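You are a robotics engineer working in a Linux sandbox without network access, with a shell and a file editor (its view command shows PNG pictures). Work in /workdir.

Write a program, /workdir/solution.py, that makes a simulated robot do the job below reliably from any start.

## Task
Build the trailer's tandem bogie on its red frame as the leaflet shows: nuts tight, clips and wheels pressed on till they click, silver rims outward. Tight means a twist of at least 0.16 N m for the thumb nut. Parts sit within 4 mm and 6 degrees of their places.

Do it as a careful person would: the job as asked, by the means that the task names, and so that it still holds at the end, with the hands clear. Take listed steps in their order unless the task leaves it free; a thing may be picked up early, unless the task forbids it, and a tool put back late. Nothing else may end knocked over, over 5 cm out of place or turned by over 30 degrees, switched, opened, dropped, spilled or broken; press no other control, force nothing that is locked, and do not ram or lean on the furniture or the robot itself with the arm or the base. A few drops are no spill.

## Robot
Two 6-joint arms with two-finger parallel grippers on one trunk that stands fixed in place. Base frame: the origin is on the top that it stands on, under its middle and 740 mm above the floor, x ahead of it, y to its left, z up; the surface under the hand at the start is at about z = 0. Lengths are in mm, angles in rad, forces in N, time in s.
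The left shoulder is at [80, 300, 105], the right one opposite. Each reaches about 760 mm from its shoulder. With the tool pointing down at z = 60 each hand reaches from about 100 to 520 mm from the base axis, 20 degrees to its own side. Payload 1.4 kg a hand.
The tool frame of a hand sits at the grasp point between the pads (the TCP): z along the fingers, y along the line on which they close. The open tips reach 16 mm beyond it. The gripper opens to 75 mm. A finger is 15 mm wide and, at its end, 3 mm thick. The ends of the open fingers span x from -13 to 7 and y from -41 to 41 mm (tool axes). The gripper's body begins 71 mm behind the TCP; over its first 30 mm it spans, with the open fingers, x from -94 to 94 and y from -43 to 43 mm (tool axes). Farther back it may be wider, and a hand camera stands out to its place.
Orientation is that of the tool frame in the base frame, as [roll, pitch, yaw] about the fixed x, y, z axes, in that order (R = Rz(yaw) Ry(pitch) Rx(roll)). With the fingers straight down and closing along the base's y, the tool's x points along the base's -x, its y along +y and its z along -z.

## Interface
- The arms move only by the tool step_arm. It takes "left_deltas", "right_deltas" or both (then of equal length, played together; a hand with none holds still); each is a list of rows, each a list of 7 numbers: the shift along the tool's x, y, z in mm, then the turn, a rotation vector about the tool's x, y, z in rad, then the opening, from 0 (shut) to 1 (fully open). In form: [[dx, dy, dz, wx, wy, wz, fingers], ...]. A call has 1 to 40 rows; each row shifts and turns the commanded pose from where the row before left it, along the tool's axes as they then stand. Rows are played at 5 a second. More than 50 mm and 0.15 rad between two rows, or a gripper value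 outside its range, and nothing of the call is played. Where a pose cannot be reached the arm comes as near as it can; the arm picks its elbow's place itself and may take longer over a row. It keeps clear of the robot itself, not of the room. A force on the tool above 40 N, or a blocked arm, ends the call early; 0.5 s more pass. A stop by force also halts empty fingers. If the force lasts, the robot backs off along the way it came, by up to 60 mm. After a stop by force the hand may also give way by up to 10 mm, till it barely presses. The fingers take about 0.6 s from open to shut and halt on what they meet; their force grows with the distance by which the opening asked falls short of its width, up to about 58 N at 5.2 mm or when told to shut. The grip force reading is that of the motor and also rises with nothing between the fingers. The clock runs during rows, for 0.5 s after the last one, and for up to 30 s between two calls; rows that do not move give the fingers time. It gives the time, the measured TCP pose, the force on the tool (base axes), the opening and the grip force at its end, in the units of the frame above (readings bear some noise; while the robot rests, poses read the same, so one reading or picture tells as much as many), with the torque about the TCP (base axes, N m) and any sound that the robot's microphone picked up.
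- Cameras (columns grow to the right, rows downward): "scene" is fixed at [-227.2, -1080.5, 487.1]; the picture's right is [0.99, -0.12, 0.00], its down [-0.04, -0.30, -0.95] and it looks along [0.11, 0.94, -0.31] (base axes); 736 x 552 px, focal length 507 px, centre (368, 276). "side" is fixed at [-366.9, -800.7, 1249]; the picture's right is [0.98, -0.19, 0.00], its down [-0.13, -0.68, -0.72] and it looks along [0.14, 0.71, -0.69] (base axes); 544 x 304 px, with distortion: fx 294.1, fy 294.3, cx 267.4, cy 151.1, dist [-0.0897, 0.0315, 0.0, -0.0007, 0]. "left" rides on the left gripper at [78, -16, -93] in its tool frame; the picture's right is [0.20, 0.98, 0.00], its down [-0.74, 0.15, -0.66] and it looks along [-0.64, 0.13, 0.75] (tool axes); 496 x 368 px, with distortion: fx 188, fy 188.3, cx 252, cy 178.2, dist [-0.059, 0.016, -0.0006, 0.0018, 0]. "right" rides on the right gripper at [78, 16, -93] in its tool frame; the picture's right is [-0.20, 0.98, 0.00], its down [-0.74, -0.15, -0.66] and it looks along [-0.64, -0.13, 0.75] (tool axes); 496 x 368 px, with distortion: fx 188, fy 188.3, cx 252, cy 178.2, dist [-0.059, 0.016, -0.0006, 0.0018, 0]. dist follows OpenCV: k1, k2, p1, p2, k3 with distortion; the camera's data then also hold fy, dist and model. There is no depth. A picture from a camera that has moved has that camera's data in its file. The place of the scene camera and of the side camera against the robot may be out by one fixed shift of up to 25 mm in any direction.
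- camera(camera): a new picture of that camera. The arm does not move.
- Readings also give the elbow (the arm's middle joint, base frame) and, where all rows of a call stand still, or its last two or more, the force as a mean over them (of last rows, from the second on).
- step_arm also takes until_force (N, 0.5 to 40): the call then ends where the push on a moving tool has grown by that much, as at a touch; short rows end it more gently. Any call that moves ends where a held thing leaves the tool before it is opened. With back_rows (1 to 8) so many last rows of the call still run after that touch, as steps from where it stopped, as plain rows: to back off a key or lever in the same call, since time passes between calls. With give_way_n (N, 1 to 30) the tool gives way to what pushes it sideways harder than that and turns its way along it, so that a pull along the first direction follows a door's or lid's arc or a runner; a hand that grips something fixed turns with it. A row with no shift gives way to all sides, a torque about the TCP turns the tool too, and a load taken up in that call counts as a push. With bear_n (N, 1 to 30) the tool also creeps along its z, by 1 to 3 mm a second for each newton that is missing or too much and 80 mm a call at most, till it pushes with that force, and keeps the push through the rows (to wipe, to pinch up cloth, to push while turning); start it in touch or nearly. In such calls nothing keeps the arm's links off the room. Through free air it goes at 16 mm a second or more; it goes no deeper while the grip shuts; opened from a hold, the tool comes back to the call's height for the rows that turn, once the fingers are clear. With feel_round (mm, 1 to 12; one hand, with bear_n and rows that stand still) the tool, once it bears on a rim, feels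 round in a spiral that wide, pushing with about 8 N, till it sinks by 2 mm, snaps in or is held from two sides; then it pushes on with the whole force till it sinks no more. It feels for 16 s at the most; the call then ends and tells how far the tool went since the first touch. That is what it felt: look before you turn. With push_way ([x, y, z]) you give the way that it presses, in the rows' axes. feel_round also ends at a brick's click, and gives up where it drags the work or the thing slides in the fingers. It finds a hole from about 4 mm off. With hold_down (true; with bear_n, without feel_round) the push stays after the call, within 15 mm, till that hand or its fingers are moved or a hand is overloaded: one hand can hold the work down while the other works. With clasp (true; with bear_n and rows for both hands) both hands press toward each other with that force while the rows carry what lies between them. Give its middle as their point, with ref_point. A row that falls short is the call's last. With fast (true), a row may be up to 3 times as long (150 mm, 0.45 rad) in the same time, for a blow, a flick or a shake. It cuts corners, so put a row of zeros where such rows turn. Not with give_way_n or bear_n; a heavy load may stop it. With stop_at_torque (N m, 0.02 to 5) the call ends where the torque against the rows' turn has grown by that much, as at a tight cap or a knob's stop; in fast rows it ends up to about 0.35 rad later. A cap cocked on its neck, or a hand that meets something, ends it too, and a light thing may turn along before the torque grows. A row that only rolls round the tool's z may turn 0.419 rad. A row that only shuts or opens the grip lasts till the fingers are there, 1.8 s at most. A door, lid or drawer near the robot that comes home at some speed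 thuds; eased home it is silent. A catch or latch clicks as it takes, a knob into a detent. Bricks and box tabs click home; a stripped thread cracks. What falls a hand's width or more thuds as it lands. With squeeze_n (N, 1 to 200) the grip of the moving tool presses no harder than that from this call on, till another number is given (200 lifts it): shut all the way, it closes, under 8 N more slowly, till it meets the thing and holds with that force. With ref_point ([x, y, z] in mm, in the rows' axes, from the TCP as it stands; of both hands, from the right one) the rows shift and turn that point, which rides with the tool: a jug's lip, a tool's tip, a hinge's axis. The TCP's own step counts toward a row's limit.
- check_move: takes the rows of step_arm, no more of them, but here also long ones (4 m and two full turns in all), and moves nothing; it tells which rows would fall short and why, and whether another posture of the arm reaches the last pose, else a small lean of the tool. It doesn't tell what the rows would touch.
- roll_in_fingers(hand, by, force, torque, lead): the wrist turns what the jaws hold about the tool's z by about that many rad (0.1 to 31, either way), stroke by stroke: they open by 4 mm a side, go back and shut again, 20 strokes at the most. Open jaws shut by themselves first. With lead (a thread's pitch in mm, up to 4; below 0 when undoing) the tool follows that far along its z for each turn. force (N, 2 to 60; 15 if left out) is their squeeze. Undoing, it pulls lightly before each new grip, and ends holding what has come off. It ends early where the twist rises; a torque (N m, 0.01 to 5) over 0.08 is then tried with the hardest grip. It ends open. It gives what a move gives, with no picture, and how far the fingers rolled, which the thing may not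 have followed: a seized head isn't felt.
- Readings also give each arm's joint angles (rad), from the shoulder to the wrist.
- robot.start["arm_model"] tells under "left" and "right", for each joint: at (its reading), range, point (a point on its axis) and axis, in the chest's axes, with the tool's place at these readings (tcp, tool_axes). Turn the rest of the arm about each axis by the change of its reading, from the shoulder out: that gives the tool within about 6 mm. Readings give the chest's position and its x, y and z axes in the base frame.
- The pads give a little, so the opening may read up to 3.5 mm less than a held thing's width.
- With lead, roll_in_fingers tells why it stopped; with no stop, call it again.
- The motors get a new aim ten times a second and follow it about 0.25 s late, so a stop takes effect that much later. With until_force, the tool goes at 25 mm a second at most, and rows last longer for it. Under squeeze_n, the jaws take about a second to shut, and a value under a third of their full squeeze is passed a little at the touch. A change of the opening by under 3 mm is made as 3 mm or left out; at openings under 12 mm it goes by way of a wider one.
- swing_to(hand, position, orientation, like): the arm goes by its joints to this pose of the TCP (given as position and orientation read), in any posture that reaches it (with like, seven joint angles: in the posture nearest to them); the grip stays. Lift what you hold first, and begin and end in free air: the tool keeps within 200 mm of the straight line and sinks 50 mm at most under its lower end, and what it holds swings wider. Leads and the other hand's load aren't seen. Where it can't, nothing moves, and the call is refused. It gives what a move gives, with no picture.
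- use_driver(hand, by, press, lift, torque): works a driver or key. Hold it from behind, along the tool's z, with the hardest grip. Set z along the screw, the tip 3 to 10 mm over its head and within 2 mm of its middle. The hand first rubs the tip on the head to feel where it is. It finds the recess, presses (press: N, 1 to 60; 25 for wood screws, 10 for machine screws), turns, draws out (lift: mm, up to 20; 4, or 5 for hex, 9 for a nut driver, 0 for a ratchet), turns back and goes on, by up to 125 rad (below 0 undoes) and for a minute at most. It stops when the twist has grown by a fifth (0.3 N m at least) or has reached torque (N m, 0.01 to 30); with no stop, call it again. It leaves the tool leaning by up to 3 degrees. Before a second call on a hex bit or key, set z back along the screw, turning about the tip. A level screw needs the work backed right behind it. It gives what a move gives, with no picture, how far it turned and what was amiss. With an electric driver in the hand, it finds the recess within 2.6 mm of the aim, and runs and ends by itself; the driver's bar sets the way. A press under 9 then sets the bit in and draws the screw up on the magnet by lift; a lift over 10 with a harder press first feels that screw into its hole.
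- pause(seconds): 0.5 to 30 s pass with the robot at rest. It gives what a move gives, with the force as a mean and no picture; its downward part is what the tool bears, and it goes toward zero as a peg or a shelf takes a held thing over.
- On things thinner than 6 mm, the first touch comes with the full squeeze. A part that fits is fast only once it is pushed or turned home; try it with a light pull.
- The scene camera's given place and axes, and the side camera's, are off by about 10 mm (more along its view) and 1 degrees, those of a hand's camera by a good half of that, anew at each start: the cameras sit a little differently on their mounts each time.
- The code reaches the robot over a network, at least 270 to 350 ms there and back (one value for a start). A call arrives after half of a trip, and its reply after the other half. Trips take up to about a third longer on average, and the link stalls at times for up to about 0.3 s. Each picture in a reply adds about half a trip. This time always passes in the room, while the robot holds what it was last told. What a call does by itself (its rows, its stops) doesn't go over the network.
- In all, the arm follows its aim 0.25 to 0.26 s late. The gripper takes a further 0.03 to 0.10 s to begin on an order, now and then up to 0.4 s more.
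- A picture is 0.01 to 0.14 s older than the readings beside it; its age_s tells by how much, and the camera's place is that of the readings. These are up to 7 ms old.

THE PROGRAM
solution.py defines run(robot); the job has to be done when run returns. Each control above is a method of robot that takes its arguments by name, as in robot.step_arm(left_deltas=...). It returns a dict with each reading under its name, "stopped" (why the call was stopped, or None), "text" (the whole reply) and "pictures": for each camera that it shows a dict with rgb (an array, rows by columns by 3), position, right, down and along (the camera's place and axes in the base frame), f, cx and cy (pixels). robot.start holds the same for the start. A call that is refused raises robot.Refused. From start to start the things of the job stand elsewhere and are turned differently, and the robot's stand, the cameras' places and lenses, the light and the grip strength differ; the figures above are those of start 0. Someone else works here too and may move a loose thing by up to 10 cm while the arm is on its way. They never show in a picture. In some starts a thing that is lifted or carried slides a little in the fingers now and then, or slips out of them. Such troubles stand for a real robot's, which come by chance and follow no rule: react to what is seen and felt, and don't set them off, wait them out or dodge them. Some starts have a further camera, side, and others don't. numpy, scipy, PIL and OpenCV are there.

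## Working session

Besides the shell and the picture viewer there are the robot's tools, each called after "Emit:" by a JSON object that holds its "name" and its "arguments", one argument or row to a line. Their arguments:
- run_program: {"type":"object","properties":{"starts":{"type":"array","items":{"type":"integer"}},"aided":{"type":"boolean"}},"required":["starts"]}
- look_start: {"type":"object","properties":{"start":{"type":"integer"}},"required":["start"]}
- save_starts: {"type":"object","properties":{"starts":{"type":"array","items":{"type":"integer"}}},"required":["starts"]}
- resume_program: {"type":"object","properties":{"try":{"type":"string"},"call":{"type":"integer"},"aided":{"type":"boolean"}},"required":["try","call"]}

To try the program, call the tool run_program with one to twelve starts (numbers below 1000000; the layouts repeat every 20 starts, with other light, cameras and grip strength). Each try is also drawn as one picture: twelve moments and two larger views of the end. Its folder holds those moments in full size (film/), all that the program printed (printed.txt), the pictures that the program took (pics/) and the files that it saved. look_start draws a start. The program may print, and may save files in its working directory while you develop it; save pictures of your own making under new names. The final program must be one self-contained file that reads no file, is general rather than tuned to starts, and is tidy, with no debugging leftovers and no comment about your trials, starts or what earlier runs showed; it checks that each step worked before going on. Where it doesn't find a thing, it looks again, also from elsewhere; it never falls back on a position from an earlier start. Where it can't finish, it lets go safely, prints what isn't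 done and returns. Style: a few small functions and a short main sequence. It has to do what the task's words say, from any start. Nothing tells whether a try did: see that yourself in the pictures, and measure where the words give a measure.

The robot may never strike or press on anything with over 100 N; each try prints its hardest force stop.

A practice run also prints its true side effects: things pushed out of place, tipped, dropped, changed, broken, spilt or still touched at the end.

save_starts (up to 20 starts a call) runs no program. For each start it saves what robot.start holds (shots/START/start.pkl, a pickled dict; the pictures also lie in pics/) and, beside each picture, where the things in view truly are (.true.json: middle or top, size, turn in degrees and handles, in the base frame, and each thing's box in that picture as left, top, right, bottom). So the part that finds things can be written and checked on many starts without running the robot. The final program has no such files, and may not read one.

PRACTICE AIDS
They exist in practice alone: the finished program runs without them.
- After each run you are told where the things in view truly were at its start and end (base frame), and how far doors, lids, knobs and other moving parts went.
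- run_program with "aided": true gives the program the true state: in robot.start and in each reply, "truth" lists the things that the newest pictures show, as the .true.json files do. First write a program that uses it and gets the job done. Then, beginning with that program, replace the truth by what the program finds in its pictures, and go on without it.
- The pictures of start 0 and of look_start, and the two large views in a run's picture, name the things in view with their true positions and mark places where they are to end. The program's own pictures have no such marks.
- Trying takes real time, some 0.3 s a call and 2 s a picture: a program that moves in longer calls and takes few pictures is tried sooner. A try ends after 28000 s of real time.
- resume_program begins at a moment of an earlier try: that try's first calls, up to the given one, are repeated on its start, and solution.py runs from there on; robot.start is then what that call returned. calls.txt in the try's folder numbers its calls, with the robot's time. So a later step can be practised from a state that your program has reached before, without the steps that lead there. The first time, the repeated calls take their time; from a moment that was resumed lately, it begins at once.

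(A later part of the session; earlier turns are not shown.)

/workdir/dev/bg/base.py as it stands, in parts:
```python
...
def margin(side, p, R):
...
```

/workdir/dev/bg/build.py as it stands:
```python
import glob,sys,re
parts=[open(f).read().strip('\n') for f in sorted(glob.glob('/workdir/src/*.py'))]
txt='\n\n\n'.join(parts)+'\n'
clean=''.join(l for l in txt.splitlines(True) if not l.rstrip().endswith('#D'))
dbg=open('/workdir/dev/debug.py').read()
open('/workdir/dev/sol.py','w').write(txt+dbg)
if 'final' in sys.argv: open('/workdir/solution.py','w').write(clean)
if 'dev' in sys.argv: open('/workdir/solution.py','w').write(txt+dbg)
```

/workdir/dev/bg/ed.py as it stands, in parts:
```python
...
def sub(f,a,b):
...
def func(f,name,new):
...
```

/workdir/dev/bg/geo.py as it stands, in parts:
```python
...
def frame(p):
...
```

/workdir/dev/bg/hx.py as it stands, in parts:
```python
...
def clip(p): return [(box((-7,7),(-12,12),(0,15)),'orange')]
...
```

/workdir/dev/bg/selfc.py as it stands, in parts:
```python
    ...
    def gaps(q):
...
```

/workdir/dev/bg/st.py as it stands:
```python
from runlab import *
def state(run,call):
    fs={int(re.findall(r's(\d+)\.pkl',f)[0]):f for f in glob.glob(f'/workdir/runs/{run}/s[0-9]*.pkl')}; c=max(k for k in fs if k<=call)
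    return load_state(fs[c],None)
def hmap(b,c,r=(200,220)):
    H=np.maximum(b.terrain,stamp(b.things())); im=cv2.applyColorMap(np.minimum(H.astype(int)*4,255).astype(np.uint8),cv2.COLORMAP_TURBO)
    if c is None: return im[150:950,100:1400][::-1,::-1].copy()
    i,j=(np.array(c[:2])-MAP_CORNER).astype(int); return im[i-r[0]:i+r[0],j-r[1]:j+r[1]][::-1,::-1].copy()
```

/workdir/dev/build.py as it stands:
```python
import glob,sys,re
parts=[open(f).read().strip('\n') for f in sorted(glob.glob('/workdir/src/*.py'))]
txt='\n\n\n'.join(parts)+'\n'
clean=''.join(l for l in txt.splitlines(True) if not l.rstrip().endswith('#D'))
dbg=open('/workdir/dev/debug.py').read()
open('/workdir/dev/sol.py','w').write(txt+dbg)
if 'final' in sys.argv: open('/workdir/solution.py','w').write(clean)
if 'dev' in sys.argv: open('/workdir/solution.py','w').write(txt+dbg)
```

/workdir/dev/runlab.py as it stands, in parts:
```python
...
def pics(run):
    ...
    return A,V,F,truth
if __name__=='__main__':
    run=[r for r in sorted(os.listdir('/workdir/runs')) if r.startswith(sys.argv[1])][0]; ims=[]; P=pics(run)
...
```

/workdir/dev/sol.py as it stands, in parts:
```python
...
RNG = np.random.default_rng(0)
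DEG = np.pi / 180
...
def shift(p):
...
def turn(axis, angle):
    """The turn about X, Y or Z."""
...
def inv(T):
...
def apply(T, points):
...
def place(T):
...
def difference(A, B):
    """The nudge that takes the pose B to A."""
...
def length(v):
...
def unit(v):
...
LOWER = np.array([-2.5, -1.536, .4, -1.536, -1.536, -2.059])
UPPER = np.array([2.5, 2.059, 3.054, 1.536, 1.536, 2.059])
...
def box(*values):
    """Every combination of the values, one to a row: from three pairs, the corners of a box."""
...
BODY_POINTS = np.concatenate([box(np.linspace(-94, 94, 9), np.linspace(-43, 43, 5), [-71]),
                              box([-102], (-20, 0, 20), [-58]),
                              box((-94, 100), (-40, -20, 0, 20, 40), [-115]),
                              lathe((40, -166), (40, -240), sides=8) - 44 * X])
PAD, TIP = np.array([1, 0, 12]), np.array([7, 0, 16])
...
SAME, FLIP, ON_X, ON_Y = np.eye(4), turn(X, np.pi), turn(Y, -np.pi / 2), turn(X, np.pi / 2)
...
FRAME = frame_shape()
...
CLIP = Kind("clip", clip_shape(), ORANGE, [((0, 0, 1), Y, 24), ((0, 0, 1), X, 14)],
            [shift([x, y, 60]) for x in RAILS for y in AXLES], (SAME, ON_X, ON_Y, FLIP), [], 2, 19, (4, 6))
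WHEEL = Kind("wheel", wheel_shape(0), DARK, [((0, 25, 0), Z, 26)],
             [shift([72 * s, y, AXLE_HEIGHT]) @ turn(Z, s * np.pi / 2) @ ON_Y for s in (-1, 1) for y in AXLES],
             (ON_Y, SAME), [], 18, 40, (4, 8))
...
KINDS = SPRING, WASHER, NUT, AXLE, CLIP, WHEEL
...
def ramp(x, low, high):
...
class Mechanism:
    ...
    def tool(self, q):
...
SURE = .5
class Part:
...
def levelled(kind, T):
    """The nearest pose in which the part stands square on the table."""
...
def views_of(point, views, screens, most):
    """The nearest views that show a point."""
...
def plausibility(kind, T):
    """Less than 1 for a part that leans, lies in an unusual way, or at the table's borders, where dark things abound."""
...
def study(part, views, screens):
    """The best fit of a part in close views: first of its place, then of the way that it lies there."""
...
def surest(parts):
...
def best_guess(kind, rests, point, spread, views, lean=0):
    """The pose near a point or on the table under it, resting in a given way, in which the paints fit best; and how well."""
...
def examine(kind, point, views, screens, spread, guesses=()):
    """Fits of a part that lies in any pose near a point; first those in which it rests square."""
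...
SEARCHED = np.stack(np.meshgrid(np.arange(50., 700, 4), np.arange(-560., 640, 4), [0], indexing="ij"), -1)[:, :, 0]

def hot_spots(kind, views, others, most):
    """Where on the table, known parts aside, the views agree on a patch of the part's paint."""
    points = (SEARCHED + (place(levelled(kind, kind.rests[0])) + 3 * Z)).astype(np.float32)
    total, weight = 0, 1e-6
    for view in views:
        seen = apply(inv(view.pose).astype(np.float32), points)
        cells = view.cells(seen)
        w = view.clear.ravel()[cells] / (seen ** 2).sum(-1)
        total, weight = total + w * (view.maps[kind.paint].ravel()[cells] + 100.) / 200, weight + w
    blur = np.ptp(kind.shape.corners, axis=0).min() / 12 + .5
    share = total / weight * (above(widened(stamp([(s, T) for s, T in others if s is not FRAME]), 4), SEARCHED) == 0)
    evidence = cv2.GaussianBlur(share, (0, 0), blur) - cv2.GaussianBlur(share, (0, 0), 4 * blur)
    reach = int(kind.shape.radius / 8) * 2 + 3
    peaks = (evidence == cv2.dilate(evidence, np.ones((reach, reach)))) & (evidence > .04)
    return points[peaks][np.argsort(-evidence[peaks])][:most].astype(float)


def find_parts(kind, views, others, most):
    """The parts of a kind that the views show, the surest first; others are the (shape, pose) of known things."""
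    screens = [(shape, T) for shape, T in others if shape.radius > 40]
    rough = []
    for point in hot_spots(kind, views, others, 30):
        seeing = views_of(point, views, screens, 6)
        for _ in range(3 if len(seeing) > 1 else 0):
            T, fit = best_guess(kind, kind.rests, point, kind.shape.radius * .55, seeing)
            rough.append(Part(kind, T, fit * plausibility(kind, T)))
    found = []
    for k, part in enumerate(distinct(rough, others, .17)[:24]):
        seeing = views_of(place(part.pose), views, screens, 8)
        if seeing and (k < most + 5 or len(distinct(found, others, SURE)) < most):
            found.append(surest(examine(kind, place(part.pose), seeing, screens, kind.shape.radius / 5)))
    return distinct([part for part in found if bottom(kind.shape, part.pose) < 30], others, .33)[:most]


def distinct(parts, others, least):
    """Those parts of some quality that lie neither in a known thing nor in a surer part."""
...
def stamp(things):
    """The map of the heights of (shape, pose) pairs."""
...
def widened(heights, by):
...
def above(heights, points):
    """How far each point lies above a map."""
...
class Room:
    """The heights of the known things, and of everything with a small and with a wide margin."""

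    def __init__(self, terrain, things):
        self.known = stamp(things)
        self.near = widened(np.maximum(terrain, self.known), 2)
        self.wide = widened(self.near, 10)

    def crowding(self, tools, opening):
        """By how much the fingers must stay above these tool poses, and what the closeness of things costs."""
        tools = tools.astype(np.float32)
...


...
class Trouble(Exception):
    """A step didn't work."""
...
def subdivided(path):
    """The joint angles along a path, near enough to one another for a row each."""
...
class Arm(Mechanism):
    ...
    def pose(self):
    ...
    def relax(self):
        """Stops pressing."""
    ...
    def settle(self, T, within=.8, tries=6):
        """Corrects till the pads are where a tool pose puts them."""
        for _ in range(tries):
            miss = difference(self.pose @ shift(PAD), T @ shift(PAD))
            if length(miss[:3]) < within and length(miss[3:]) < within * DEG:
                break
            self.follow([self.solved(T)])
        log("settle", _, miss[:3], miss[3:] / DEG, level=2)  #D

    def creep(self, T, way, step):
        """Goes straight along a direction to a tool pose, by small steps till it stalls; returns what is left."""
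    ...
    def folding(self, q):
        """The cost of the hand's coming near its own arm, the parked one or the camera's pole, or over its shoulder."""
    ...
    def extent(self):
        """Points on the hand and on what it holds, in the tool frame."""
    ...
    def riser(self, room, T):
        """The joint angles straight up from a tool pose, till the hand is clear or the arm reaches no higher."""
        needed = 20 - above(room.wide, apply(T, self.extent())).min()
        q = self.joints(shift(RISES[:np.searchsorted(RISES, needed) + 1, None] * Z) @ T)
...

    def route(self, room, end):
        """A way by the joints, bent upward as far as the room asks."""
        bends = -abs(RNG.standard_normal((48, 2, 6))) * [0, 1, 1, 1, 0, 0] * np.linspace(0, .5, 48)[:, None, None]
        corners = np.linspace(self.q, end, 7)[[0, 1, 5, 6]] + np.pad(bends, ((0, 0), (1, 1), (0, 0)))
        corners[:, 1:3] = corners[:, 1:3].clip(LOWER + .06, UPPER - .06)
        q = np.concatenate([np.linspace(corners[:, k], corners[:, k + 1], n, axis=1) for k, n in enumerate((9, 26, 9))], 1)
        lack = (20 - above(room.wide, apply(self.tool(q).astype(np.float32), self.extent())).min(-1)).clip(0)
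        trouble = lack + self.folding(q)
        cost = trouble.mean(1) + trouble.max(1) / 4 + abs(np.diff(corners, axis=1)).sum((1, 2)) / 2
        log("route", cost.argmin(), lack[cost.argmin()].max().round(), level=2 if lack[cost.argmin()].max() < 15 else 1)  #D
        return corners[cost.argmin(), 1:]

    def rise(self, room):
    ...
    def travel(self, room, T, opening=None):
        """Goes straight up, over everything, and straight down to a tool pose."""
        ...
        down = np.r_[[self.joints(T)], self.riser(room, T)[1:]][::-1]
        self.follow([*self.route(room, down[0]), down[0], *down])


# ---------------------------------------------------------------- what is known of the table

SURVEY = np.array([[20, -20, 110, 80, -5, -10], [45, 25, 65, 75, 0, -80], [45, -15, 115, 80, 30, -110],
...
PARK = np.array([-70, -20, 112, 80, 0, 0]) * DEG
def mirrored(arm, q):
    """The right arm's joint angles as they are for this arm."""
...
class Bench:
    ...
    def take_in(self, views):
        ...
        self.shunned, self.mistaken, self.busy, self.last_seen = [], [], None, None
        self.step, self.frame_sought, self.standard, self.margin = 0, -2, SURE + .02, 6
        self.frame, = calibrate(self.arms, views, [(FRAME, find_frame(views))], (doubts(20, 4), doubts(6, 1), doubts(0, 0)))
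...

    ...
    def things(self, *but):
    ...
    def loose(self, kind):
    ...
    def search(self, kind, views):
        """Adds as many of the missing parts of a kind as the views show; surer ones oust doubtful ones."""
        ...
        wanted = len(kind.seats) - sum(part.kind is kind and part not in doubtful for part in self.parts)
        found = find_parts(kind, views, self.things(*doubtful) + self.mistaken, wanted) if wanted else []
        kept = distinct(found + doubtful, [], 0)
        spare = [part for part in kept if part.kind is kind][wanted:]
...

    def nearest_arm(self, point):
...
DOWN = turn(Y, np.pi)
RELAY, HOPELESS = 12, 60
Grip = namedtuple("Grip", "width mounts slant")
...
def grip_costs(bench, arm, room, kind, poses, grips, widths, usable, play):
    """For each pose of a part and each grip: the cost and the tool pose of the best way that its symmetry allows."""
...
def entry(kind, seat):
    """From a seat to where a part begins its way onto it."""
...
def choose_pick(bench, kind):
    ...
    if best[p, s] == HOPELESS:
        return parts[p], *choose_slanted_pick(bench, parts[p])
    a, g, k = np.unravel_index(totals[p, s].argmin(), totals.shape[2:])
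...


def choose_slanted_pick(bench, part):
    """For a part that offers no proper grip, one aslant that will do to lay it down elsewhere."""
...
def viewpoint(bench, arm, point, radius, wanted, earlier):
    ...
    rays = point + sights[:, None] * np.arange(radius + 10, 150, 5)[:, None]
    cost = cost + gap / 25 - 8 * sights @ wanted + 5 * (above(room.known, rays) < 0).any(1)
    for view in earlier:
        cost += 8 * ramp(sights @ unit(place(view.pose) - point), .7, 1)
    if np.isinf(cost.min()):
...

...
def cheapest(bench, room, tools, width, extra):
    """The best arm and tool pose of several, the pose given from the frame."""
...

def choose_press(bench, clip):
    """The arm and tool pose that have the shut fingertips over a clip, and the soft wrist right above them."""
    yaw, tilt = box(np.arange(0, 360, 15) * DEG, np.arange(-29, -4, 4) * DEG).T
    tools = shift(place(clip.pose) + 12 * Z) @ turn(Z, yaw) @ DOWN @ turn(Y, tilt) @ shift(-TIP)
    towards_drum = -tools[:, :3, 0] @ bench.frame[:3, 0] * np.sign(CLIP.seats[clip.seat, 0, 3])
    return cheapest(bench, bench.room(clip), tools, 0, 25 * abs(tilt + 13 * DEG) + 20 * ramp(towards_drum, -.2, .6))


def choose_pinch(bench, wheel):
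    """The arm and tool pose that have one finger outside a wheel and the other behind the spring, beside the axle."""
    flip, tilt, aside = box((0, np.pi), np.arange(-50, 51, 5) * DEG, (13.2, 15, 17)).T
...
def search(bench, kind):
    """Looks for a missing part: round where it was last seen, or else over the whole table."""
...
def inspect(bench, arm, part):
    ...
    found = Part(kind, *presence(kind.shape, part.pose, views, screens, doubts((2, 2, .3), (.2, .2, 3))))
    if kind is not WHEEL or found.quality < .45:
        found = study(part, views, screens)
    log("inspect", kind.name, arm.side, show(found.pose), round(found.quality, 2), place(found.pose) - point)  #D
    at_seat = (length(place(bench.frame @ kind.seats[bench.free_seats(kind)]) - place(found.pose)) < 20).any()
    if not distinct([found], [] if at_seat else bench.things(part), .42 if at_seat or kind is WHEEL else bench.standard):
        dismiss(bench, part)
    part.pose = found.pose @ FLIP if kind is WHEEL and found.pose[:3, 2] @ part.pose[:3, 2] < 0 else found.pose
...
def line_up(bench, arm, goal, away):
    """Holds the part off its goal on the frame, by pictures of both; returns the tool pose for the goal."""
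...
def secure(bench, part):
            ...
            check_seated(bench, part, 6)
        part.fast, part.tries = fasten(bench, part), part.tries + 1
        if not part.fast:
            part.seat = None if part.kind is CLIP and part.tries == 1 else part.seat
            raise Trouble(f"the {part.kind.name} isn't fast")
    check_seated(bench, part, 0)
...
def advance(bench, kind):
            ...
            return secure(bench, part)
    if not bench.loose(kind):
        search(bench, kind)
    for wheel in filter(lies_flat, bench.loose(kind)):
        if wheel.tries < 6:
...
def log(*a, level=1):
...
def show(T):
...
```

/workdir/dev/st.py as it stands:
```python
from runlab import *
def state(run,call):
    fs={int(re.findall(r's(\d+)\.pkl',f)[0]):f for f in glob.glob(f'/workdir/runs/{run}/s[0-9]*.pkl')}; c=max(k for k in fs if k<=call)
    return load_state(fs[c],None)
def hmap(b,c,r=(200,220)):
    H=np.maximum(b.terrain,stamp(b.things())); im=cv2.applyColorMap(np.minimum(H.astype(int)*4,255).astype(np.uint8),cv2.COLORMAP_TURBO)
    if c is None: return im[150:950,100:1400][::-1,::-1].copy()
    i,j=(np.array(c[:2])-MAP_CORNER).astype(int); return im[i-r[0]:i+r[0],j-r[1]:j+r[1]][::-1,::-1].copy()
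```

```bash
cd /workdir/dev; cat > rtest.py <<'E'
from st import *
import time
def cases(run):
    P=pics(run); cs=sorted(P)[22:]; ss=sorted(int(re.findall(r's(\d+)\.pkl',f)[0]) for f in glob.glob(f'/workdir/runs/{run}/s[0-9]*.pkl'))
    last={}; out=[]; prev=None
    for c in cs:
        d=pickle.load(open(P[c],'rb'))
        if d['state'] is None: continue
        side=d['side']; q0=last.get(side) if prev==side else None
        out.append((c,side,q0,d['q'],d['held'],d['state'],d['opening'])); last[side]=d['q']; prev=side
    return out,ss
def evaluate(run,limit=2000,verbose=True):
    cs,ss=cases(run); K={k.name:k for k in KINDS}; b=None; sc=None; res=[]
    for c,side,q0,q1,held,st_,op in cs:
        if c>limit: break
        s=max(k for k in ss if k<=c)
        if s!=sc: b=state(run,s); sc=s
        arm=b.arms[side=='right']; 
        if q0 is None: q0=mirrored(arm,PARK)
        if abs(q0-q1).max()<.1: continue
        arm.part=Part(K[held[0]],SAME) if held else None; arm.held=held[1] if held else None; arm.opening=arm.fingers=op
        room=Room(b.terrain,[(FRAME,st_[0])]+[(K[n].shape,T) for n,T,_ in st_[1]])
        path=[q0]; arm.q=q0
        def follow(p): path.extend(p); arm.q=path[-1]
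        arm.follow=follow; t=time.process_time()
        try: arm.rise(room); n0=len(path)-1; arm.travel(room,arm.tool(q1))
        except Trouble as e: print(run,c,'REFUSED',e); continue
        t=time.process_time()-t
        down=len(arm.riser(room,arm.tool(q1)))
        p=np.array(path)[n0:len(path)-down+1]; q=np.concatenate([np.linspace(a,b_,20) for a,b_ in zip(p,p[1:])])
        pts=apply(arm.tool(q),arm.extent()); gk=above(widened(room.known,12),pts); gt=above(widened(b.terrain,12),pts)
        i=np.unravel_index(gt.argmin(),gt.shape); j=np.unravel_index(gk.argmin(),gk.shape)
        res.append((gk.min(),gt.min(),len(subdivided(np.array(path))),t,arm.folding(q).max()))
        if verbose and (gk.min()<10 or gt.min()<-20): print(run,c,side,'held' if held else '','known',round(gk.min()),pts[j].round(),round(j[0]/len(q),1),'terrain',round(gt.min()),pts[i].round(),round(i[0]/len(q),1),'ends',gt[0].min().round(),gt[-1].min().round())
    return np.array(res)
if __name__=='__main__':
    R=[]
    for run in sys.argv[2:]:
        R.append(evaluate(run,1400,sys.argv[1]=='v'))
    r=np.concatenate(R); print('n',len(r),'known<0,10,15',[(r[:,0]<x).sum() for x in (0,10,15)],'terrain<-20,0,10',[(r[:,1]<x).sum() for x in (-20,0,10)],'rows',r[:,2].mean().round(1),'cpu',r[:,3].mean().round(2),'fold>3,10',(r[:,4]>3).sum(),(r[:,4]>10).sum())
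E
python build.py; time python rtest.py v 045_start41 045_start57 045_start52 045_start47 | cut -c1-170 | tail -60
```

```text
route 17 35.0
045_start57 300 left  known 97 [264. 232. 190.] 0.7 terrain -20 [108. 366. 235.] 0.0 ends -20.0 -15.0
route 0 29.0
route 13 21.0
route 27 21.0
route 44 17.0
route 11 35.0
045_start57 359 left  known 111 [264. 229. 204.] 0.6 terrain -20 [108. 366. 235.] 0.0 ends -20.0 -15.0
route 0 33.0
route 23 20.0
route 11 18.0
route 33 35.0
045_start57 419 left  known 105 [265. 228. 198.] 0.7 terrain -20 [108. 366. 235.] 0.0 ends -20.0 -15.0
route 0 33.0
route 11 38.0
045_start57 469 left  known 115 [264. 235. 208.] 0.6 terrain -20 [108. 366. 235.] 0.0 ends -20.0 -18.0
route 0 32.0
route 11 21.0
route 26 21.0
route 16 34.0
045_start57 518 left  known 37 [627. 329.  52.] 0.7 terrain -20 [108. 366. 235.] 0.0 ends -20.0 29.0
route 2 34.0
045_start57 732 left  known 25 [380. 160. 118.] 0.7 terrain -20 [108. 366. 235.] 0.0 ends -20.0 96.0
route 8 26.0
045_start57 735 left  known -6 [376. 141.  87.] 0.6 terrain 65 [374. 130.  87.] 0.6 ends 96.0 65.0
route 9 27.0
045_start57 738 left  known -7 [380. 160.  86.] 0.7 terrain 65 [374. 130.  87.] 0.0 ends 65.0 68.0
route 6 34.0
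045_start57 1027 left  known 33 [280. 240. 126.] 0.7 terrain -20 [108. 366. 235.] 0.0 ends -20.0 42.0
route 17 34.0
045_start57 1253 left  known 40 [203. -33.  40.] 0.7 terrain -20 [108. 366. 235.] 0.0 ends -20.0 40.0
route 41 47.0
045_start57 1287 left  known -36 [281. 238.  57.] 0.6 terrain 35 [279. 249.  57.] 0.6 ends 40.0 41.0
route 42 37.0
045_start57 1289 left  known -38 [279. 240.  55.] 0.0 terrain 33 [276. 245.  55.] 0.0 ends 41.0 66.0
route 44 37.0
045_start57 1294 left  known -15 [264. 233.  78.] 0.5 terrain 36 [199. 238.  36.] 0.0 ends 36.0 37.0
route 43 65.0
045_start57 1306 left held known -63 [264. 228.  30.] 0.0 terrain 15 [268. 235.  37.] 0.0 ends 21.0 78.0
route 0 34.0
045_start57 1373 left  known 104 [486. 105. 104.] 0.7 terrain -20 [108. 366. 235.] 0.0 ends -20.0 94.0
route 45 16.0
route 13 16.0
route 13 16.0
045_start52 441 right  known 2 [426. -11.  64.] 0.7 terrain -2 [ 111. -559.  253.] 0.0 ends -2.0 48.0
route 11 16.0
route 17 16.0
route 17 16.0
045_start52 1122 left  known 10 [406.  34.  70.] 0.0 terrain 68 [330.  56.  68.] 0.0 ends 68.0 80.0
route 32 17.0
045_start52 1140 left held known -15 [374.  -8.  56.] 0.0 terrain 25 [362.  33.  25.] 0.0 ends 25.0 28.0
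045_start52 1235 left held known 1 [232. 153.  94.] 0.0 terrain 23 [208. 179.  45.] 0.0 ends 23.0 68.0
route 15 16.0
route 29 16.0
route 36 62.0
045_start47 837 left  known 28 [352.  49. 101.] 0.6 terrain -75 [498. 175. 180.] 0.6 ends 139.0 21.0
045_start47 845 left  known 10 [313.  84.  70.] 0.0 terrain 9 [504. 176. 264.] 0.6 ends 26.0 9.0
045_start47 1148 left  known 10 [312.  88.  70.] 0.1 terrain 52 [252. 147.  52.] 0.0 ends 52.0 76.0
045_start47 1395 left  known 8 [323.  86.  68.] 0.6 terrain 58 [246. 134.  58.] 0.6 ends 59.0 58.0
n 678 known<0,10,15 [np.int64(8), np.int64(16), np.int64(21)] terrain<-20,0,10 [np.int64(13), np.int64(40), np.int64(50)] rows 19.9 cpu 0.02 fold>3,10 3 0
real	0m25.811s
user	0m24.357s
sys	0m0.748s
```

```bash
cd /workdir/dev; cat ed.py; cat > /tmp/e.py <<'E'
from ed import *
# room: a wide berth round the known things
sub('f','''    """The heights of the known things, and of everything with a small and with a wide margin."""''','''    """The heights of the known things, bare and with a wide berth, and of everything with a small and a wide margin."""''')
sub('f','''        self.wide = widened(self.near, 10)
''','''        self.wide = widened(self.near, 10)
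        self.berth = np.maximum(self.wide, widened(self.known, 32))
''')
sub('g','needed = 20 - above(room.wide, apply(T, self.extent())).min()','needed = 20 - above(room.berth, apply(T, self.extent())).min()')
sub('g','''    def route(self, room, end):
        """A way by the joints, bent upward as far as the room asks."""
        bends = -abs(RNG.standard_normal((48, 2, 6))) * [0, 1, 1, 1, 0, 0] * np.linspace(0, .5, 48)[:, None, None]
        corners = np.linspace(self.q, end, 7)[[0, 1, 5, 6]] + np.pad(bends, ((0, 0), (1, 1), (0, 0)))
        corners[:, 1:3] = corners[:, 1:3].clip(LOWER + .06, UPPER - .06)
        q = np.concatenate([np.linspace(corners[:, k], corners[:, k + 1], n, axis=1) for k, n in enumerate((9, 26, 9))], 1)
        lack = (20 - above(room.wide, apply(self.tool(q).astype(np.float32), self.extent())).min(-1)).clip(0)
        trouble = lack + self.folding(q)
        cost = trouble.mean(1) + trouble.max(1) / 4 + abs(np.diff(corners, axis=1)).sum((1, 2)) / 2
        log("route", cost.argmin(), lack[cost.argmin()].max().round(), level=2 if lack[cost.argmin()].max() < 15 else 1)  #D
        return corners[cost.argmin(), 1:]
''','''    def route_costs(self, room, corners):
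        """What it costs to go from corner to corner by the joints: for the length, and for coming near to things."""
        q = np.concatenate([np.linspace(corners[:, k], corners[:, k + 1], n, axis=1) for k, n in enumerate((9, 26, 9))], 1)
        points = apply(self.tool(q).astype(np.float32), self.extent())
        near, wide, berth = ((24 - above(heights, points).min(-1)).clip(0, 60) for heights in (room.near, room.wide, room.berth))
        risk = (near ** 2 + wide ** 2) / 20 + berth / 2 + 3 * self.folding(q)
        strides = length(np.diff(points[:, :, ::20], axis=1)).max(-1)
        return ((risk[:, 1:] + risk[:, :-1]) * strides).sum(1) / 400 + abs(np.diff(corners, axis=1)).sum((1, 2)) / 2

    def route(self, room, end):
        """A way by the joints, bent as far as the room asks."""
        corners = np.linspace(self.q, end, 7)[[0, 1, 5, 6]]
        upward = -abs(RNG.standard_normal((48, 2, 6))) * [0, 1, 1, 1, 0, 0]
        for bends in (upward, *RNG.standard_normal((4, 48, 2, 6)) * [[[[.6]]], [[[.4]]], [[[.3]]], [[[.2]]]]):
            tries = corners + np.pad(bends * np.linspace(0, .5, 48)[:, None, None], ((0, 0), (1, 1), (0, 0)))
            tries[:, 1:3] = tries[:, 1:3].clip(LOWER + .06, UPPER - .06)
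            corners = tries[self.route_costs(room, tries).argmin()]
        log("route", round(self.route_costs(room, corners[None])[0], 1), level=2)  #D
        return corners[1:]
''')
sub('g','''        self.follow([*self.route(room, down[0]), down[0], *down])
''','''        self.follow([*self.route(room, down[0]), down[0], *down])
        log("arrived", round(length(place(self.pose) - place(T))), level=2)  #D
        if length(place(self.pose) - place(T)) > 28:
            raise Trouble("the hand is held up")
''')
sub('g','''        for _ in range(tries):
            miss = difference(self.pose @ shift(PAD), T @ shift(PAD))
            if length(miss[:3]) < within and length(miss[3:]) < within * DEG:
                break
''','''        gaps = [np.inf] * 2
        for _ in range(tries):
            miss = difference(self.pose @ shift(PAD), T @ shift(PAD))
            gaps.append(length(miss[:3]))
            if gaps[-1] < within and length(miss[3:]) < within * DEG:
                break
            if gaps[-1] > max(8, .7 * gaps[-3]):
                raise Trouble("the hand is held up")
''')
# viewpoints keep well clear
sub('i','''    cost = cost + gap / 25 - 8 * sights @ wanted + 5 * (above(room.known, rays) < 0).any(1)
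''','''    cost = cost + gap / 25 - 8 * sights @ wanted + 5 * (above(room.known, rays) < 0).any(1)
    cost += 15 * ramp(above(room.berth, apply(tools, BODY_POINTS)).min(1), 15, -10)
''')
func('i','choose_slanted_pick','''def choose_awkward_pick(bench, part):
    """For a part that offers no proper grip, one off centre, or one aslant that will do to lay it down elsewhere."""
    kind, room, options = part.kind, bench.room(part), []
    twists = [(0, -4), (0, 4), *((slant * DEG, 0) for slant in (-45, -30, -15, 15, 30, 45))]
    for arm, (slant, aside) in itertools.product(bench.arms, twists):
        grips, widths = kind.grips @ shift(PAD) @ turn(X, slant) @ shift(aside * X - PAD), kind.widths + 5 * bool(slant)
        cost, tools = grip_costs(bench, arm, room, kind, part.pose[None], grips, widths, kind.usable, 5 if slant else 3)
        _, g, k = np.unravel_index(cost.argmin(), cost.shape)
        grasp = Grip(widths[g], g < 2 and not slant, slant)
        options.append((cost[0, g, k] + 5 * abs(slant) + g // 2 * 2, arm, tools[0, g, k], grasp))
    cost, *best = min(options, key=lambda option: option[0])
    log("awkward", round(cost, 1), best[2])  #D
    return best if cost < HOPELESS else (bench.nearest_arm(place(part.pose)), None, None)
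''')
sub('i','*choose_slanted_pick(bench','*choose_awkward_pick(bench')
func('i','choose_press','''def choose_press(bench, clip):
    """The arm and tool pose that have the shut fingertips over a clip, and the soft wrist right above them.

    Fingers whose backs face the brake drum keep off it."""
    yaw, tilt = box(np.arange(0, 360, 15) * DEG, np.arange(-29, -4, 4) * DEG).T
    tools, outward = turn(Z, yaw) @ DOWN @ turn(Y, tilt) @ shift(-TIP), bench.frame[:3, 0] * np.sign(CLIP.seats[clip.seat, 0, 3])
    facing = ramp(-tools[:, :3, 0] @ outward, -.2, .6)
    tools = shift(place(clip.pose) + 12 * Z - 3 * np.outer(facing, outward)) @ tools
    return cheapest(bench, bench.room(clip), tools, 0, 25 * abs(tilt + (13 + 6 * facing) * DEG) + 15 * facing)
''')
# lead-in
func('j','lead_in','''FEELS = (0, 2.2, -2.2), (0, 4.4, -4.4, 2j, -2j), (0, 3 + 2j, 3 - 2j, -3 + 2j, -3 - 2j, 6.6, -6.6)
CLIP_FEELS = (0, 1 + 1.3j, 1 - 1.3j), (0, 2, 2.6j, -2.6j), (0, 2 + 2j, 2 - 2j, -2, 4j, -4j)


def lead_in(bench, arm, seat, tool):
    """Brings the held part on to its seat as far as it goes without force, feeling for the way if need be.

    It feels mostly along the line of sight; a clip, which must keep its place along the axle, feels across that."""
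    kind, goal = arm.part.kind, inv(bench.frame) @ tool @ arm.held
    raised = length(place(goal) - place(kind.seats[seat]))
    out, reach = unit(entry(kind, bench.frame @ goal)), kind.entry - raised
    arm.travel(bench.room(), shift(out * reach) @ tool)
    for offsets in CLIP_FEELS if kind is CLIP else FEELS:
        tool, back = line_up(bench, arm, goal, out * reach), reach
        sight = place(tool @ arm.held) - place(tool @ arm.mount)
        across = unit(np.cross({CLIP: -goal[0, 3] * bench.frame[:3, 0], WHEEL: -sight}.get(kind, sight), out))
        for offset in offsets:
            aimed = shift(offset.real * np.cross(out, across) + offset.imag * across) @ tool
            arm.settle(shift(out * back) @ aimed)
            left = arm.creep(aimed, -out, 3)
            log("led in", kind.name, seat, offset, round(left + raised, 1), difference(arm.pose, aimed)[:3], arm.force, show(tool))  #D
            if left + raised < kind.play[1]:
                return
            arm.relax()
            back = min(left + 6, reach)
            if all(arm.creep(shift(out * (back + more)) @ aimed, out, 3 + more) > 3 + more for more in (0, 5)):
                log("caught")  #D
                return
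        arm.creep(shift(out * reach) @ tool, out, 6)
    arm.grasp = arm.grasp._replace(mounts=False)
    raise Trouble(f"the {kind.name} doesn't go on")
''')
sub('j','''    if kind is not WHEEL or found.quality < .45:
        found = study(part, views, screens)
''','''    if kind is not WHEEL or found.quality < .45:
        studied = study(part, views, screens)
        found = found if kind is WHEEL and found.quality > studied.quality - .1 else studied
''')
sub('j','''    if not distinct([found], [] if at_seat else bench.things(part), .42 if at_seat or kind is WHEEL else bench.standard):
''','''    as_expected = part.quality >= SURE and length(place(found.pose) - point) < 8
    least = .3 if as_expected else .42 if at_seat or kind is WHEEL else bench.standard
    if not distinct([found], [] if at_seat else bench.things(part), least):
''')
sub('h','0, -2, SURE + .02, 6','0, -2, SURE, 6')
sub('j','''    if not bench.loose(kind):
        search(bench, kind)
''','''    if bench.last_seen is not None or not bench.loose(kind):
        search(bench, kind)
''')
sub('j','''        part.fast, part.tries = fasten(bench, part), part.tries + 1
        if not part.fast:
            part.seat = None if part.kind is CLIP and part.tries == 1 else part.seat
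''','''        part.tries += .5
        part.fast, part.tries = fasten(bench, part), part.tries + .5
        if not part.fast:
            part.seat = None if part.kind is CLIP and part.tries < 2 else part.seat
''')
E
PYTHONPATH=.:$PYTHONPATH python /tmp/e.py && python build.py && time python rtest.py v 045_start41 045_start57 045_start52 045_start47 | grep -v "^route\|108. 366" | cut -c1-170 | tail -30
```

```text
import re,glob
def path(f): return glob.glob(f'/workdir/src/{f[0]}_*.py')[0]
def sub(f,a,b):
    f=path(f); s=open(f).read(); assert s.count(a)==1,(f,s.count(a),a); open(f,'w').write(s.replace(a,b))
def func(f,name,new):
    f=path(f); s=open(f).read(); m=re.search(rf'^( *)def {name}\(',s,re.M); assert m,name
    e=re.search(rf'\n\n(?: {{0,{len(m[1])}}}\S|\n)|\n*\Z',s[m.end():])
    open(f,'w').write(s[:m.start()]+new.rstrip('\n')+s[m.end()+e.start():])
045_start41 1146 left  known 4 [440.  28. 104.] 0.6 terrain 103 [441. -49. 103.] 0.6 ends 134.0 103.0
045_start41 1165 left  known 4 [440.  29. 104.] 0.0 terrain 103 [441. -49. 103.] 0.0 ends 103.0 111.0
045_start57 735 left  known -6 [376. 141.  87.] 0.6 terrain 65 [374. 130.  87.] 0.6 ends 126.0 65.0
045_start57 738 left  known -7 [380. 160.  86.] 0.7 terrain 65 [374. 130.  87.] 0.0 ends 65.0 68.0
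n 678 known<0,10,15 [np.int64(2), np.int64(4), np.int64(5)] terrain<-20,0,10 [np.int64(11), np.int64(38), np.int64(47)] rows 21.7 cpu 0.18 fold>3,10 5 0
real	2m11.308s
user	2m10.147s
sys	0m0.534s
```

```bash
cd /workdir/dev; grep -c "choose_awkward_pick\|CLIP_FEELS\|route_costs" ../src/*.py; python undefined.py sol.py | grep -v "unused local"; cat stest.py | head -40; cat ../dev/config.json
```

```text
../src/a_geometry.py:0
../src/b_shapes.py:0
../src/c_vision.py:0
../src/d_calibration.py:0
../src/e_finding.py:0
../src/f_heights.py:0
../src/g_motion.py:3
../src/h_bench.py:0
../src/i_planning.py:2
../src/j_steps.py:2
unused ['AXLE_HEIGHT', 'PICS', 'os']
from runlab import *
import collections
K={k.name:k for k in KINDS}; R=collections.defaultdict(list)
for run in [r for r in sorted(os.listdir('/workdir/runs')) if r[:3] in sys.argv[1:]]:
    P=pics(run)
    for l in open(f'/workdir/runs/{run}/log.txt'):
        m=re.match(r'\[(\d+)\] SEATED ([a-z ]+) (\d) \(([\d.]+)',l)
        if not m or int(m[1]) not in P: continue
        q=float(m[4]); kind=K[m[2]]
        if kind is WASHER:
            v=view(run,int(m[1])); F,parts=v.d['state']; seat=kind.seats[int(m[3])]
            bog=Assembly([(FRAME,SAME)]+[(K[n].shape,K[n].seats[s]) for n,T,s in parts if s is not None and n!='washer'])
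            F=refine([(bog,v)],F,doubts((3,3,1.2),(.3,.3,1.5)),None,(6,4,3,2))[0]
            scr=[(s,T) for s,T in v.things if length(place(T)-place(F@seat))<s.radius+90 and (s is not kind.shape or length(place(T)-place(F@seat))>20)]
            q=round(float(presence(kind.shape,F@seat,[v],scr,doubts(1.5,1.5))[1]),2)
        R[m[2]].append((q,run[1:3]+':'+run[9:]+'@'+m[1]))
for k,v in R.items(): print(k,len(v),np.percentile([a for a,_ in v],[10,50,90]).round(2),' '.join(f'{a}({b})' for a,b in sorted(v)[:9]))
{"troubles":16,"calls":2400,"flat":0}
```

```bash
cd /workdir/dev; ./lg.sh 045 52 277 400 | grep -v "route\|cheapest\|choose" | cut -c1-170 | head -14; grep -n "def depth" -A12 ../src/b_shapes.py | head -30
```

```text
[277] searched leaf spring []
[277] TROUBLE no leaf spring is to be seen
[326] searched leaf spring [('(437.5,-115.7,25.6 yaw -87 z [0.29, -0.16, 0.95])', np.float64(0.33))]
[330] inspect leaf spring right (429.0,-102.8,53.6 yaw -88 z [0.4, -0.04, 0.92]) 0.51 [-8.5 12.9 28.1]
[333] hover leaf spring 0.37 [-0.3 0.4 -0.2] [-0. 0.5 0.1] (427.4,-103.5,62.9 yaw -178 z [0.11, 0.07, -0.99])
[344] gripped -1.3 13.0 [-0.2 0. -0.1]
[351] load 0.43 [3.2 0.1 2.4] [0.1 0.3 0.5] 13.0
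[356] load 0.46 [0.1 0.1 0. ] [0.2 0.2 0.1] 13.0
[362] led in leaf spring 0 0 27.8 [0.9 -0.2 22.1] [1.4, -0.8, 7.7] (369.5,-100.5,68.6 yaw -177 z [0.5, 0.02, -0.87])
[378] led in leaf spring 0 2.2 28.1 [1.2 0.8 22.5] [-1.7, -0.4, 5.7] (369.5,-100.5,68.6 yaw -177 z [0.5, 0.02, -0.87])
[393] led in leaf spring 0 -2.2 6.0 [-0.1 -0.6 0.4] [0.1, 1.3, 1.8] (369.5,-100.5,68.6 yaw -177 z [0.5, 0.02, -0.87])
[397] SEATED leaf spring 0 (0.49, [-0.0, 0.0, 1.0]) (0.25, [1.0, 0.0, 5.0])
66:    def depth(self, points):
67-        """How deep points lie within the body; negative outside."""
68-        gaps = self.planes[..., :3] @ points.reshape(-1, 3).T.astype(np.float32) + self.planes[..., 3:]
69-        return -gaps.max(1).min(0).reshape(points.shape[:-1])
70-
71-    def hides(self, eye, points, slack=.15):
72-        """Which points the body hides from the eye."""
73-        hidden = to_segment(np.zeros(3), eye, points) < self.radius + 3
74-        points = points[hidden]
75-        gap = self.planes[..., :3] @ points.T.astype(np.float32) + self.planes[..., 3:] + np.float32(slack)
76-        slope = self.planes[..., :3] @ (eye - points).T.astype(np.float32)
77-        entering = slope < -1e-4
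78-        t = -gap / np.where(entering, slope, np.maximum(slope, 1e-4))
```

```bash
cd /workdir/dev; cat > /tmp/e.py <<'E'
from ed import *
func('e','hot_spots','''def hot_spots(kind, views, floor, free, most):
    """Where, in the free cells of a floor of some height, the views agree on a patch of the part's paint."""
    points = (SEARCHED + (place(levelled(kind, kind.rests[0])) + (floor + 3) * Z)).astype(np.float32)
    total, weight = 0, 1e-6
    for view in views:
        seen = apply(inv(view.pose).astype(np.float32), points)
        cells = view.cells(seen)
        w = view.clear.ravel()[cells] / (seen ** 2).sum(-1)
        total, weight = total + w * (view.maps[kind.paint].ravel()[cells] + 100.) / 200, weight + w
    blur, share = np.ptp(kind.shape.corners, axis=0).min() / 12 + .5, total / weight * free
    evidence = cv2.GaussianBlur(share, (0, 0), blur) - cv2.GaussianBlur(share, (0, 0), 4 * blur)
    reach = int(kind.shape.radius / 8) * 2 + 3
    peaks = (evidence == cv2.dilate(evidence, np.ones((reach, reach)))) & (evidence > .04)
    return list(points[peaks][np.argsort(-evidence[peaks])][:most].astype(float))
''')
func('e','find_parts','''def find_parts(kind, views, others, most, perches=()):
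    """The parts of a kind that the views show on the table or on some perches, the surest first.

    Others and perches are the (shape, pose) of known things."""
    screens, tops = [(shape, T) for shape, T in others if shape.radius > 40], widened(stamp(perches), 25)
    bare = above(widened(stamp([(shape, T) for shape, T in others if shape is not FRAME]), 4), SEARCHED) == 0
    spots, rough, found = hot_spots(kind, views, 0, bare, 30), [], []
    for floor in (30, 52) if perches else ():
        spots += hot_spots(kind, views, floor, above(tops, SEARCHED) < 0, 8)
    for point in spots:
        seeing = views_of(point, views, screens, 6)
        for _ in range(3 if len(seeing) > 1 else 0):
            T, fit = best_guess(kind, kind.rests, point, kind.shape.radius * .55, seeing)
            rough.append(Part(kind, T, fit * plausibility(kind, T)))
    for k, part in enumerate(distinct(rough, others, .17)[:24]):
        seeing = views_of(place(part.pose), views, screens, 8)
        if seeing and (k < most + 5 or len(distinct(found, others, SURE)) < most):
            found.append(surest(examine(kind, place(part.pose), seeing, screens, kind.shape.radius / 5)))
    resting = [part for part in found if above(tops, apply(part.pose, kind.shape.corners)).min() < 30]
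    return distinct(resting, others, .33)[:most]
''')
sub('h','''        found = find_parts(kind, views, self.things(*doubtful) + self.mistaken, wanted) if wanted else []
''','''        perches = [(FRAME, self.frame)] if self.step else []
        found = find_parts(kind, views, self.things(*doubtful) + self.mistaken, wanted, perches) if wanted else []
''')
E
PYTHONPATH=.:$PYTHONPATH python /tmp/e.py && python build.py; cat > ftest.py <<'E'
from st import *
K={k.name:k for k in KINDS}
def t(run,a,b_,kind,keep=False):
    P=pics(run); V=[view(run,c) for c in P if a<=c<=b_]; b=state(run,a); 
    if not keep: b.mistaken=[]
    n=len(b.parts); t0=time.time(); b.search(K[kind],V)
    print(run,a,len(V),[(show(p.pose),round(p.quality,2)) for p in b.loose(K[kind])],round(time.time()-t0))
t('045_start52',168,177,'leaf spring'); t('045_start52',178,227,'leaf spring'); t('045_start52',228,277,'leaf spring')
t('045_start47',1689,1697,'clip'); t('045_start47',1698,1746,'clip'); t('045_start47',591,599,'axle'); t('045_start51',1328,1336,'clip')
E
OMP_NUM_THREADS=1 python ftest.py
```

```text
045_start52 168 4 [('(684.4,135.6,16.0 yaw -141 z [-0.46, 0.89, 0.0])', np.float64(0.33))] 10
045_start52 178 22 [('(428.7,-99.0,51.9 yaw 82 z [0.35, -0.3, 0.89])', np.float64(0.44))] 21
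045_start52 228 22 [('(360.7,-112.6,16.1 yaw -82 z [-0.02, 0.74, -0.67])', np.float64(0.35))] 23
045_start47 1689 4 [] 2
045_start47 1698 22 [] 1
045_start47 591 4 [('(210.7,-299.3,18.1 yaw -95 z [-1.0, 0.1, -0.0])', np.float64(0.68))] 3
045_start51 1328 4 [('(652.4,339.4,7.0 yaw -54 z [-0.0, 0.0, 1.0])', np.float64(0.4))] 1
```

```bash
cd /workdir; ls; wc -l src/*; cat dev/config.json; ls dev
```

```text
dev
pics
runs
shots
solution.py
src
src_033
src_034
src_040
src_041
src_043
src_045
start0
   147 src/a_geometry.py
   229 src/b_shapes.py
   221 src/c_vision.py
   110 src/d_calibration.py
   197 src/e_finding.py
    81 src/f_heights.py
   205 src/g_motion.py
   134 src/h_bench.py
   288 src/i_planning.py
   531 src/j_steps.py
  2143 total
{"troubles":16,"calls":2400,"flat":0}
H33.pkl
H34.pkl
V24.pkl
X0.pkl
__pycache__
base.py
bench_033_start0.pkl
bench_033_start1.pkl
bench_033_start13.pkl
bench_033_start16.pkl
bench_033_start3.pkl
bench_033_start4.pkl
bench_033_start6.pkl
bench_033_start7.pkl
bench_s0.pkl
bench_s11.pkl
bench_s14.pkl
bench_s15.pkl
bench_s18.pkl
bench_s2.pkl
bench_s5.pkl
bench_s6.pkl
bench_s8.pkl
bg
build.py
cal0.pkl
cal11.pkl
cal14.pkl
cal15.pkl
cal18.pkl
cal2.pkl
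cal5.pkl
cal6.pkl
cal8.pkl
calfit.py
cam.py
cdbg.py
clipstat.py
cmar.py
cmar0.pkl
cmar1.pkl
cmar2.py
config.json
crop.py
ctest.py
ctest2.py
debug.py
det.py
e1.py
e2.py
e3.py
e4.py
e5.py
e6.py
e7.py
e8.py
e8h.py
ed.py
exp.py
fin.pkl
fits.pkl
fr.py
fr0.pkl
fr2.py
ftest.py
ftest2.py
geo.py
h0.pkl
h1.pkl
held.py
held2.py
hrep.py
hres0.pkl
hres1.pkl
hset.pkl
hset.py
htest.py
hx.py
idbg.py
insp.py
inspstat.py
irep.py
ires0.pkl
ires1.pkl
iset.py
iset_clip.pkl
iset_thumb nut.pkl
iset_washer.pkl
itest.py
iw.py
iw2.py
kin.py
lab.py
lay.png
lay2.py
layouts.py
lead.py
leadstat.py
lg.sh
loaderr.py
mk.py
mkheld.py
o0.txt
o1.txt
p1.py
p2.py
p3.py
p4.py
p5.py
p6.py
parts0.pkl
parts11.pkl
parts14.pkl
parts15.pkl
parts18.pkl
parts2.pkl
parts5.pkl
parts6.pkl
parts8.pkl
plan.py
rims.py
rows.pkl
rtest.py
runlab.py
seat2.py
seatoff.py
self.pkl
selfc.py
show.py
sites.py
sol.py
st.py
stest.py
t.py
t2.py
t43.py
t43b.py
t43c.py
t43d.py
t45.py
t51.py
t51b.py
tr.py
undefined.py
v.png
v2.png
vis.py
wcrop.py
wh.pkl
wh.py
wp.py
xarm.py
xlib.py
```

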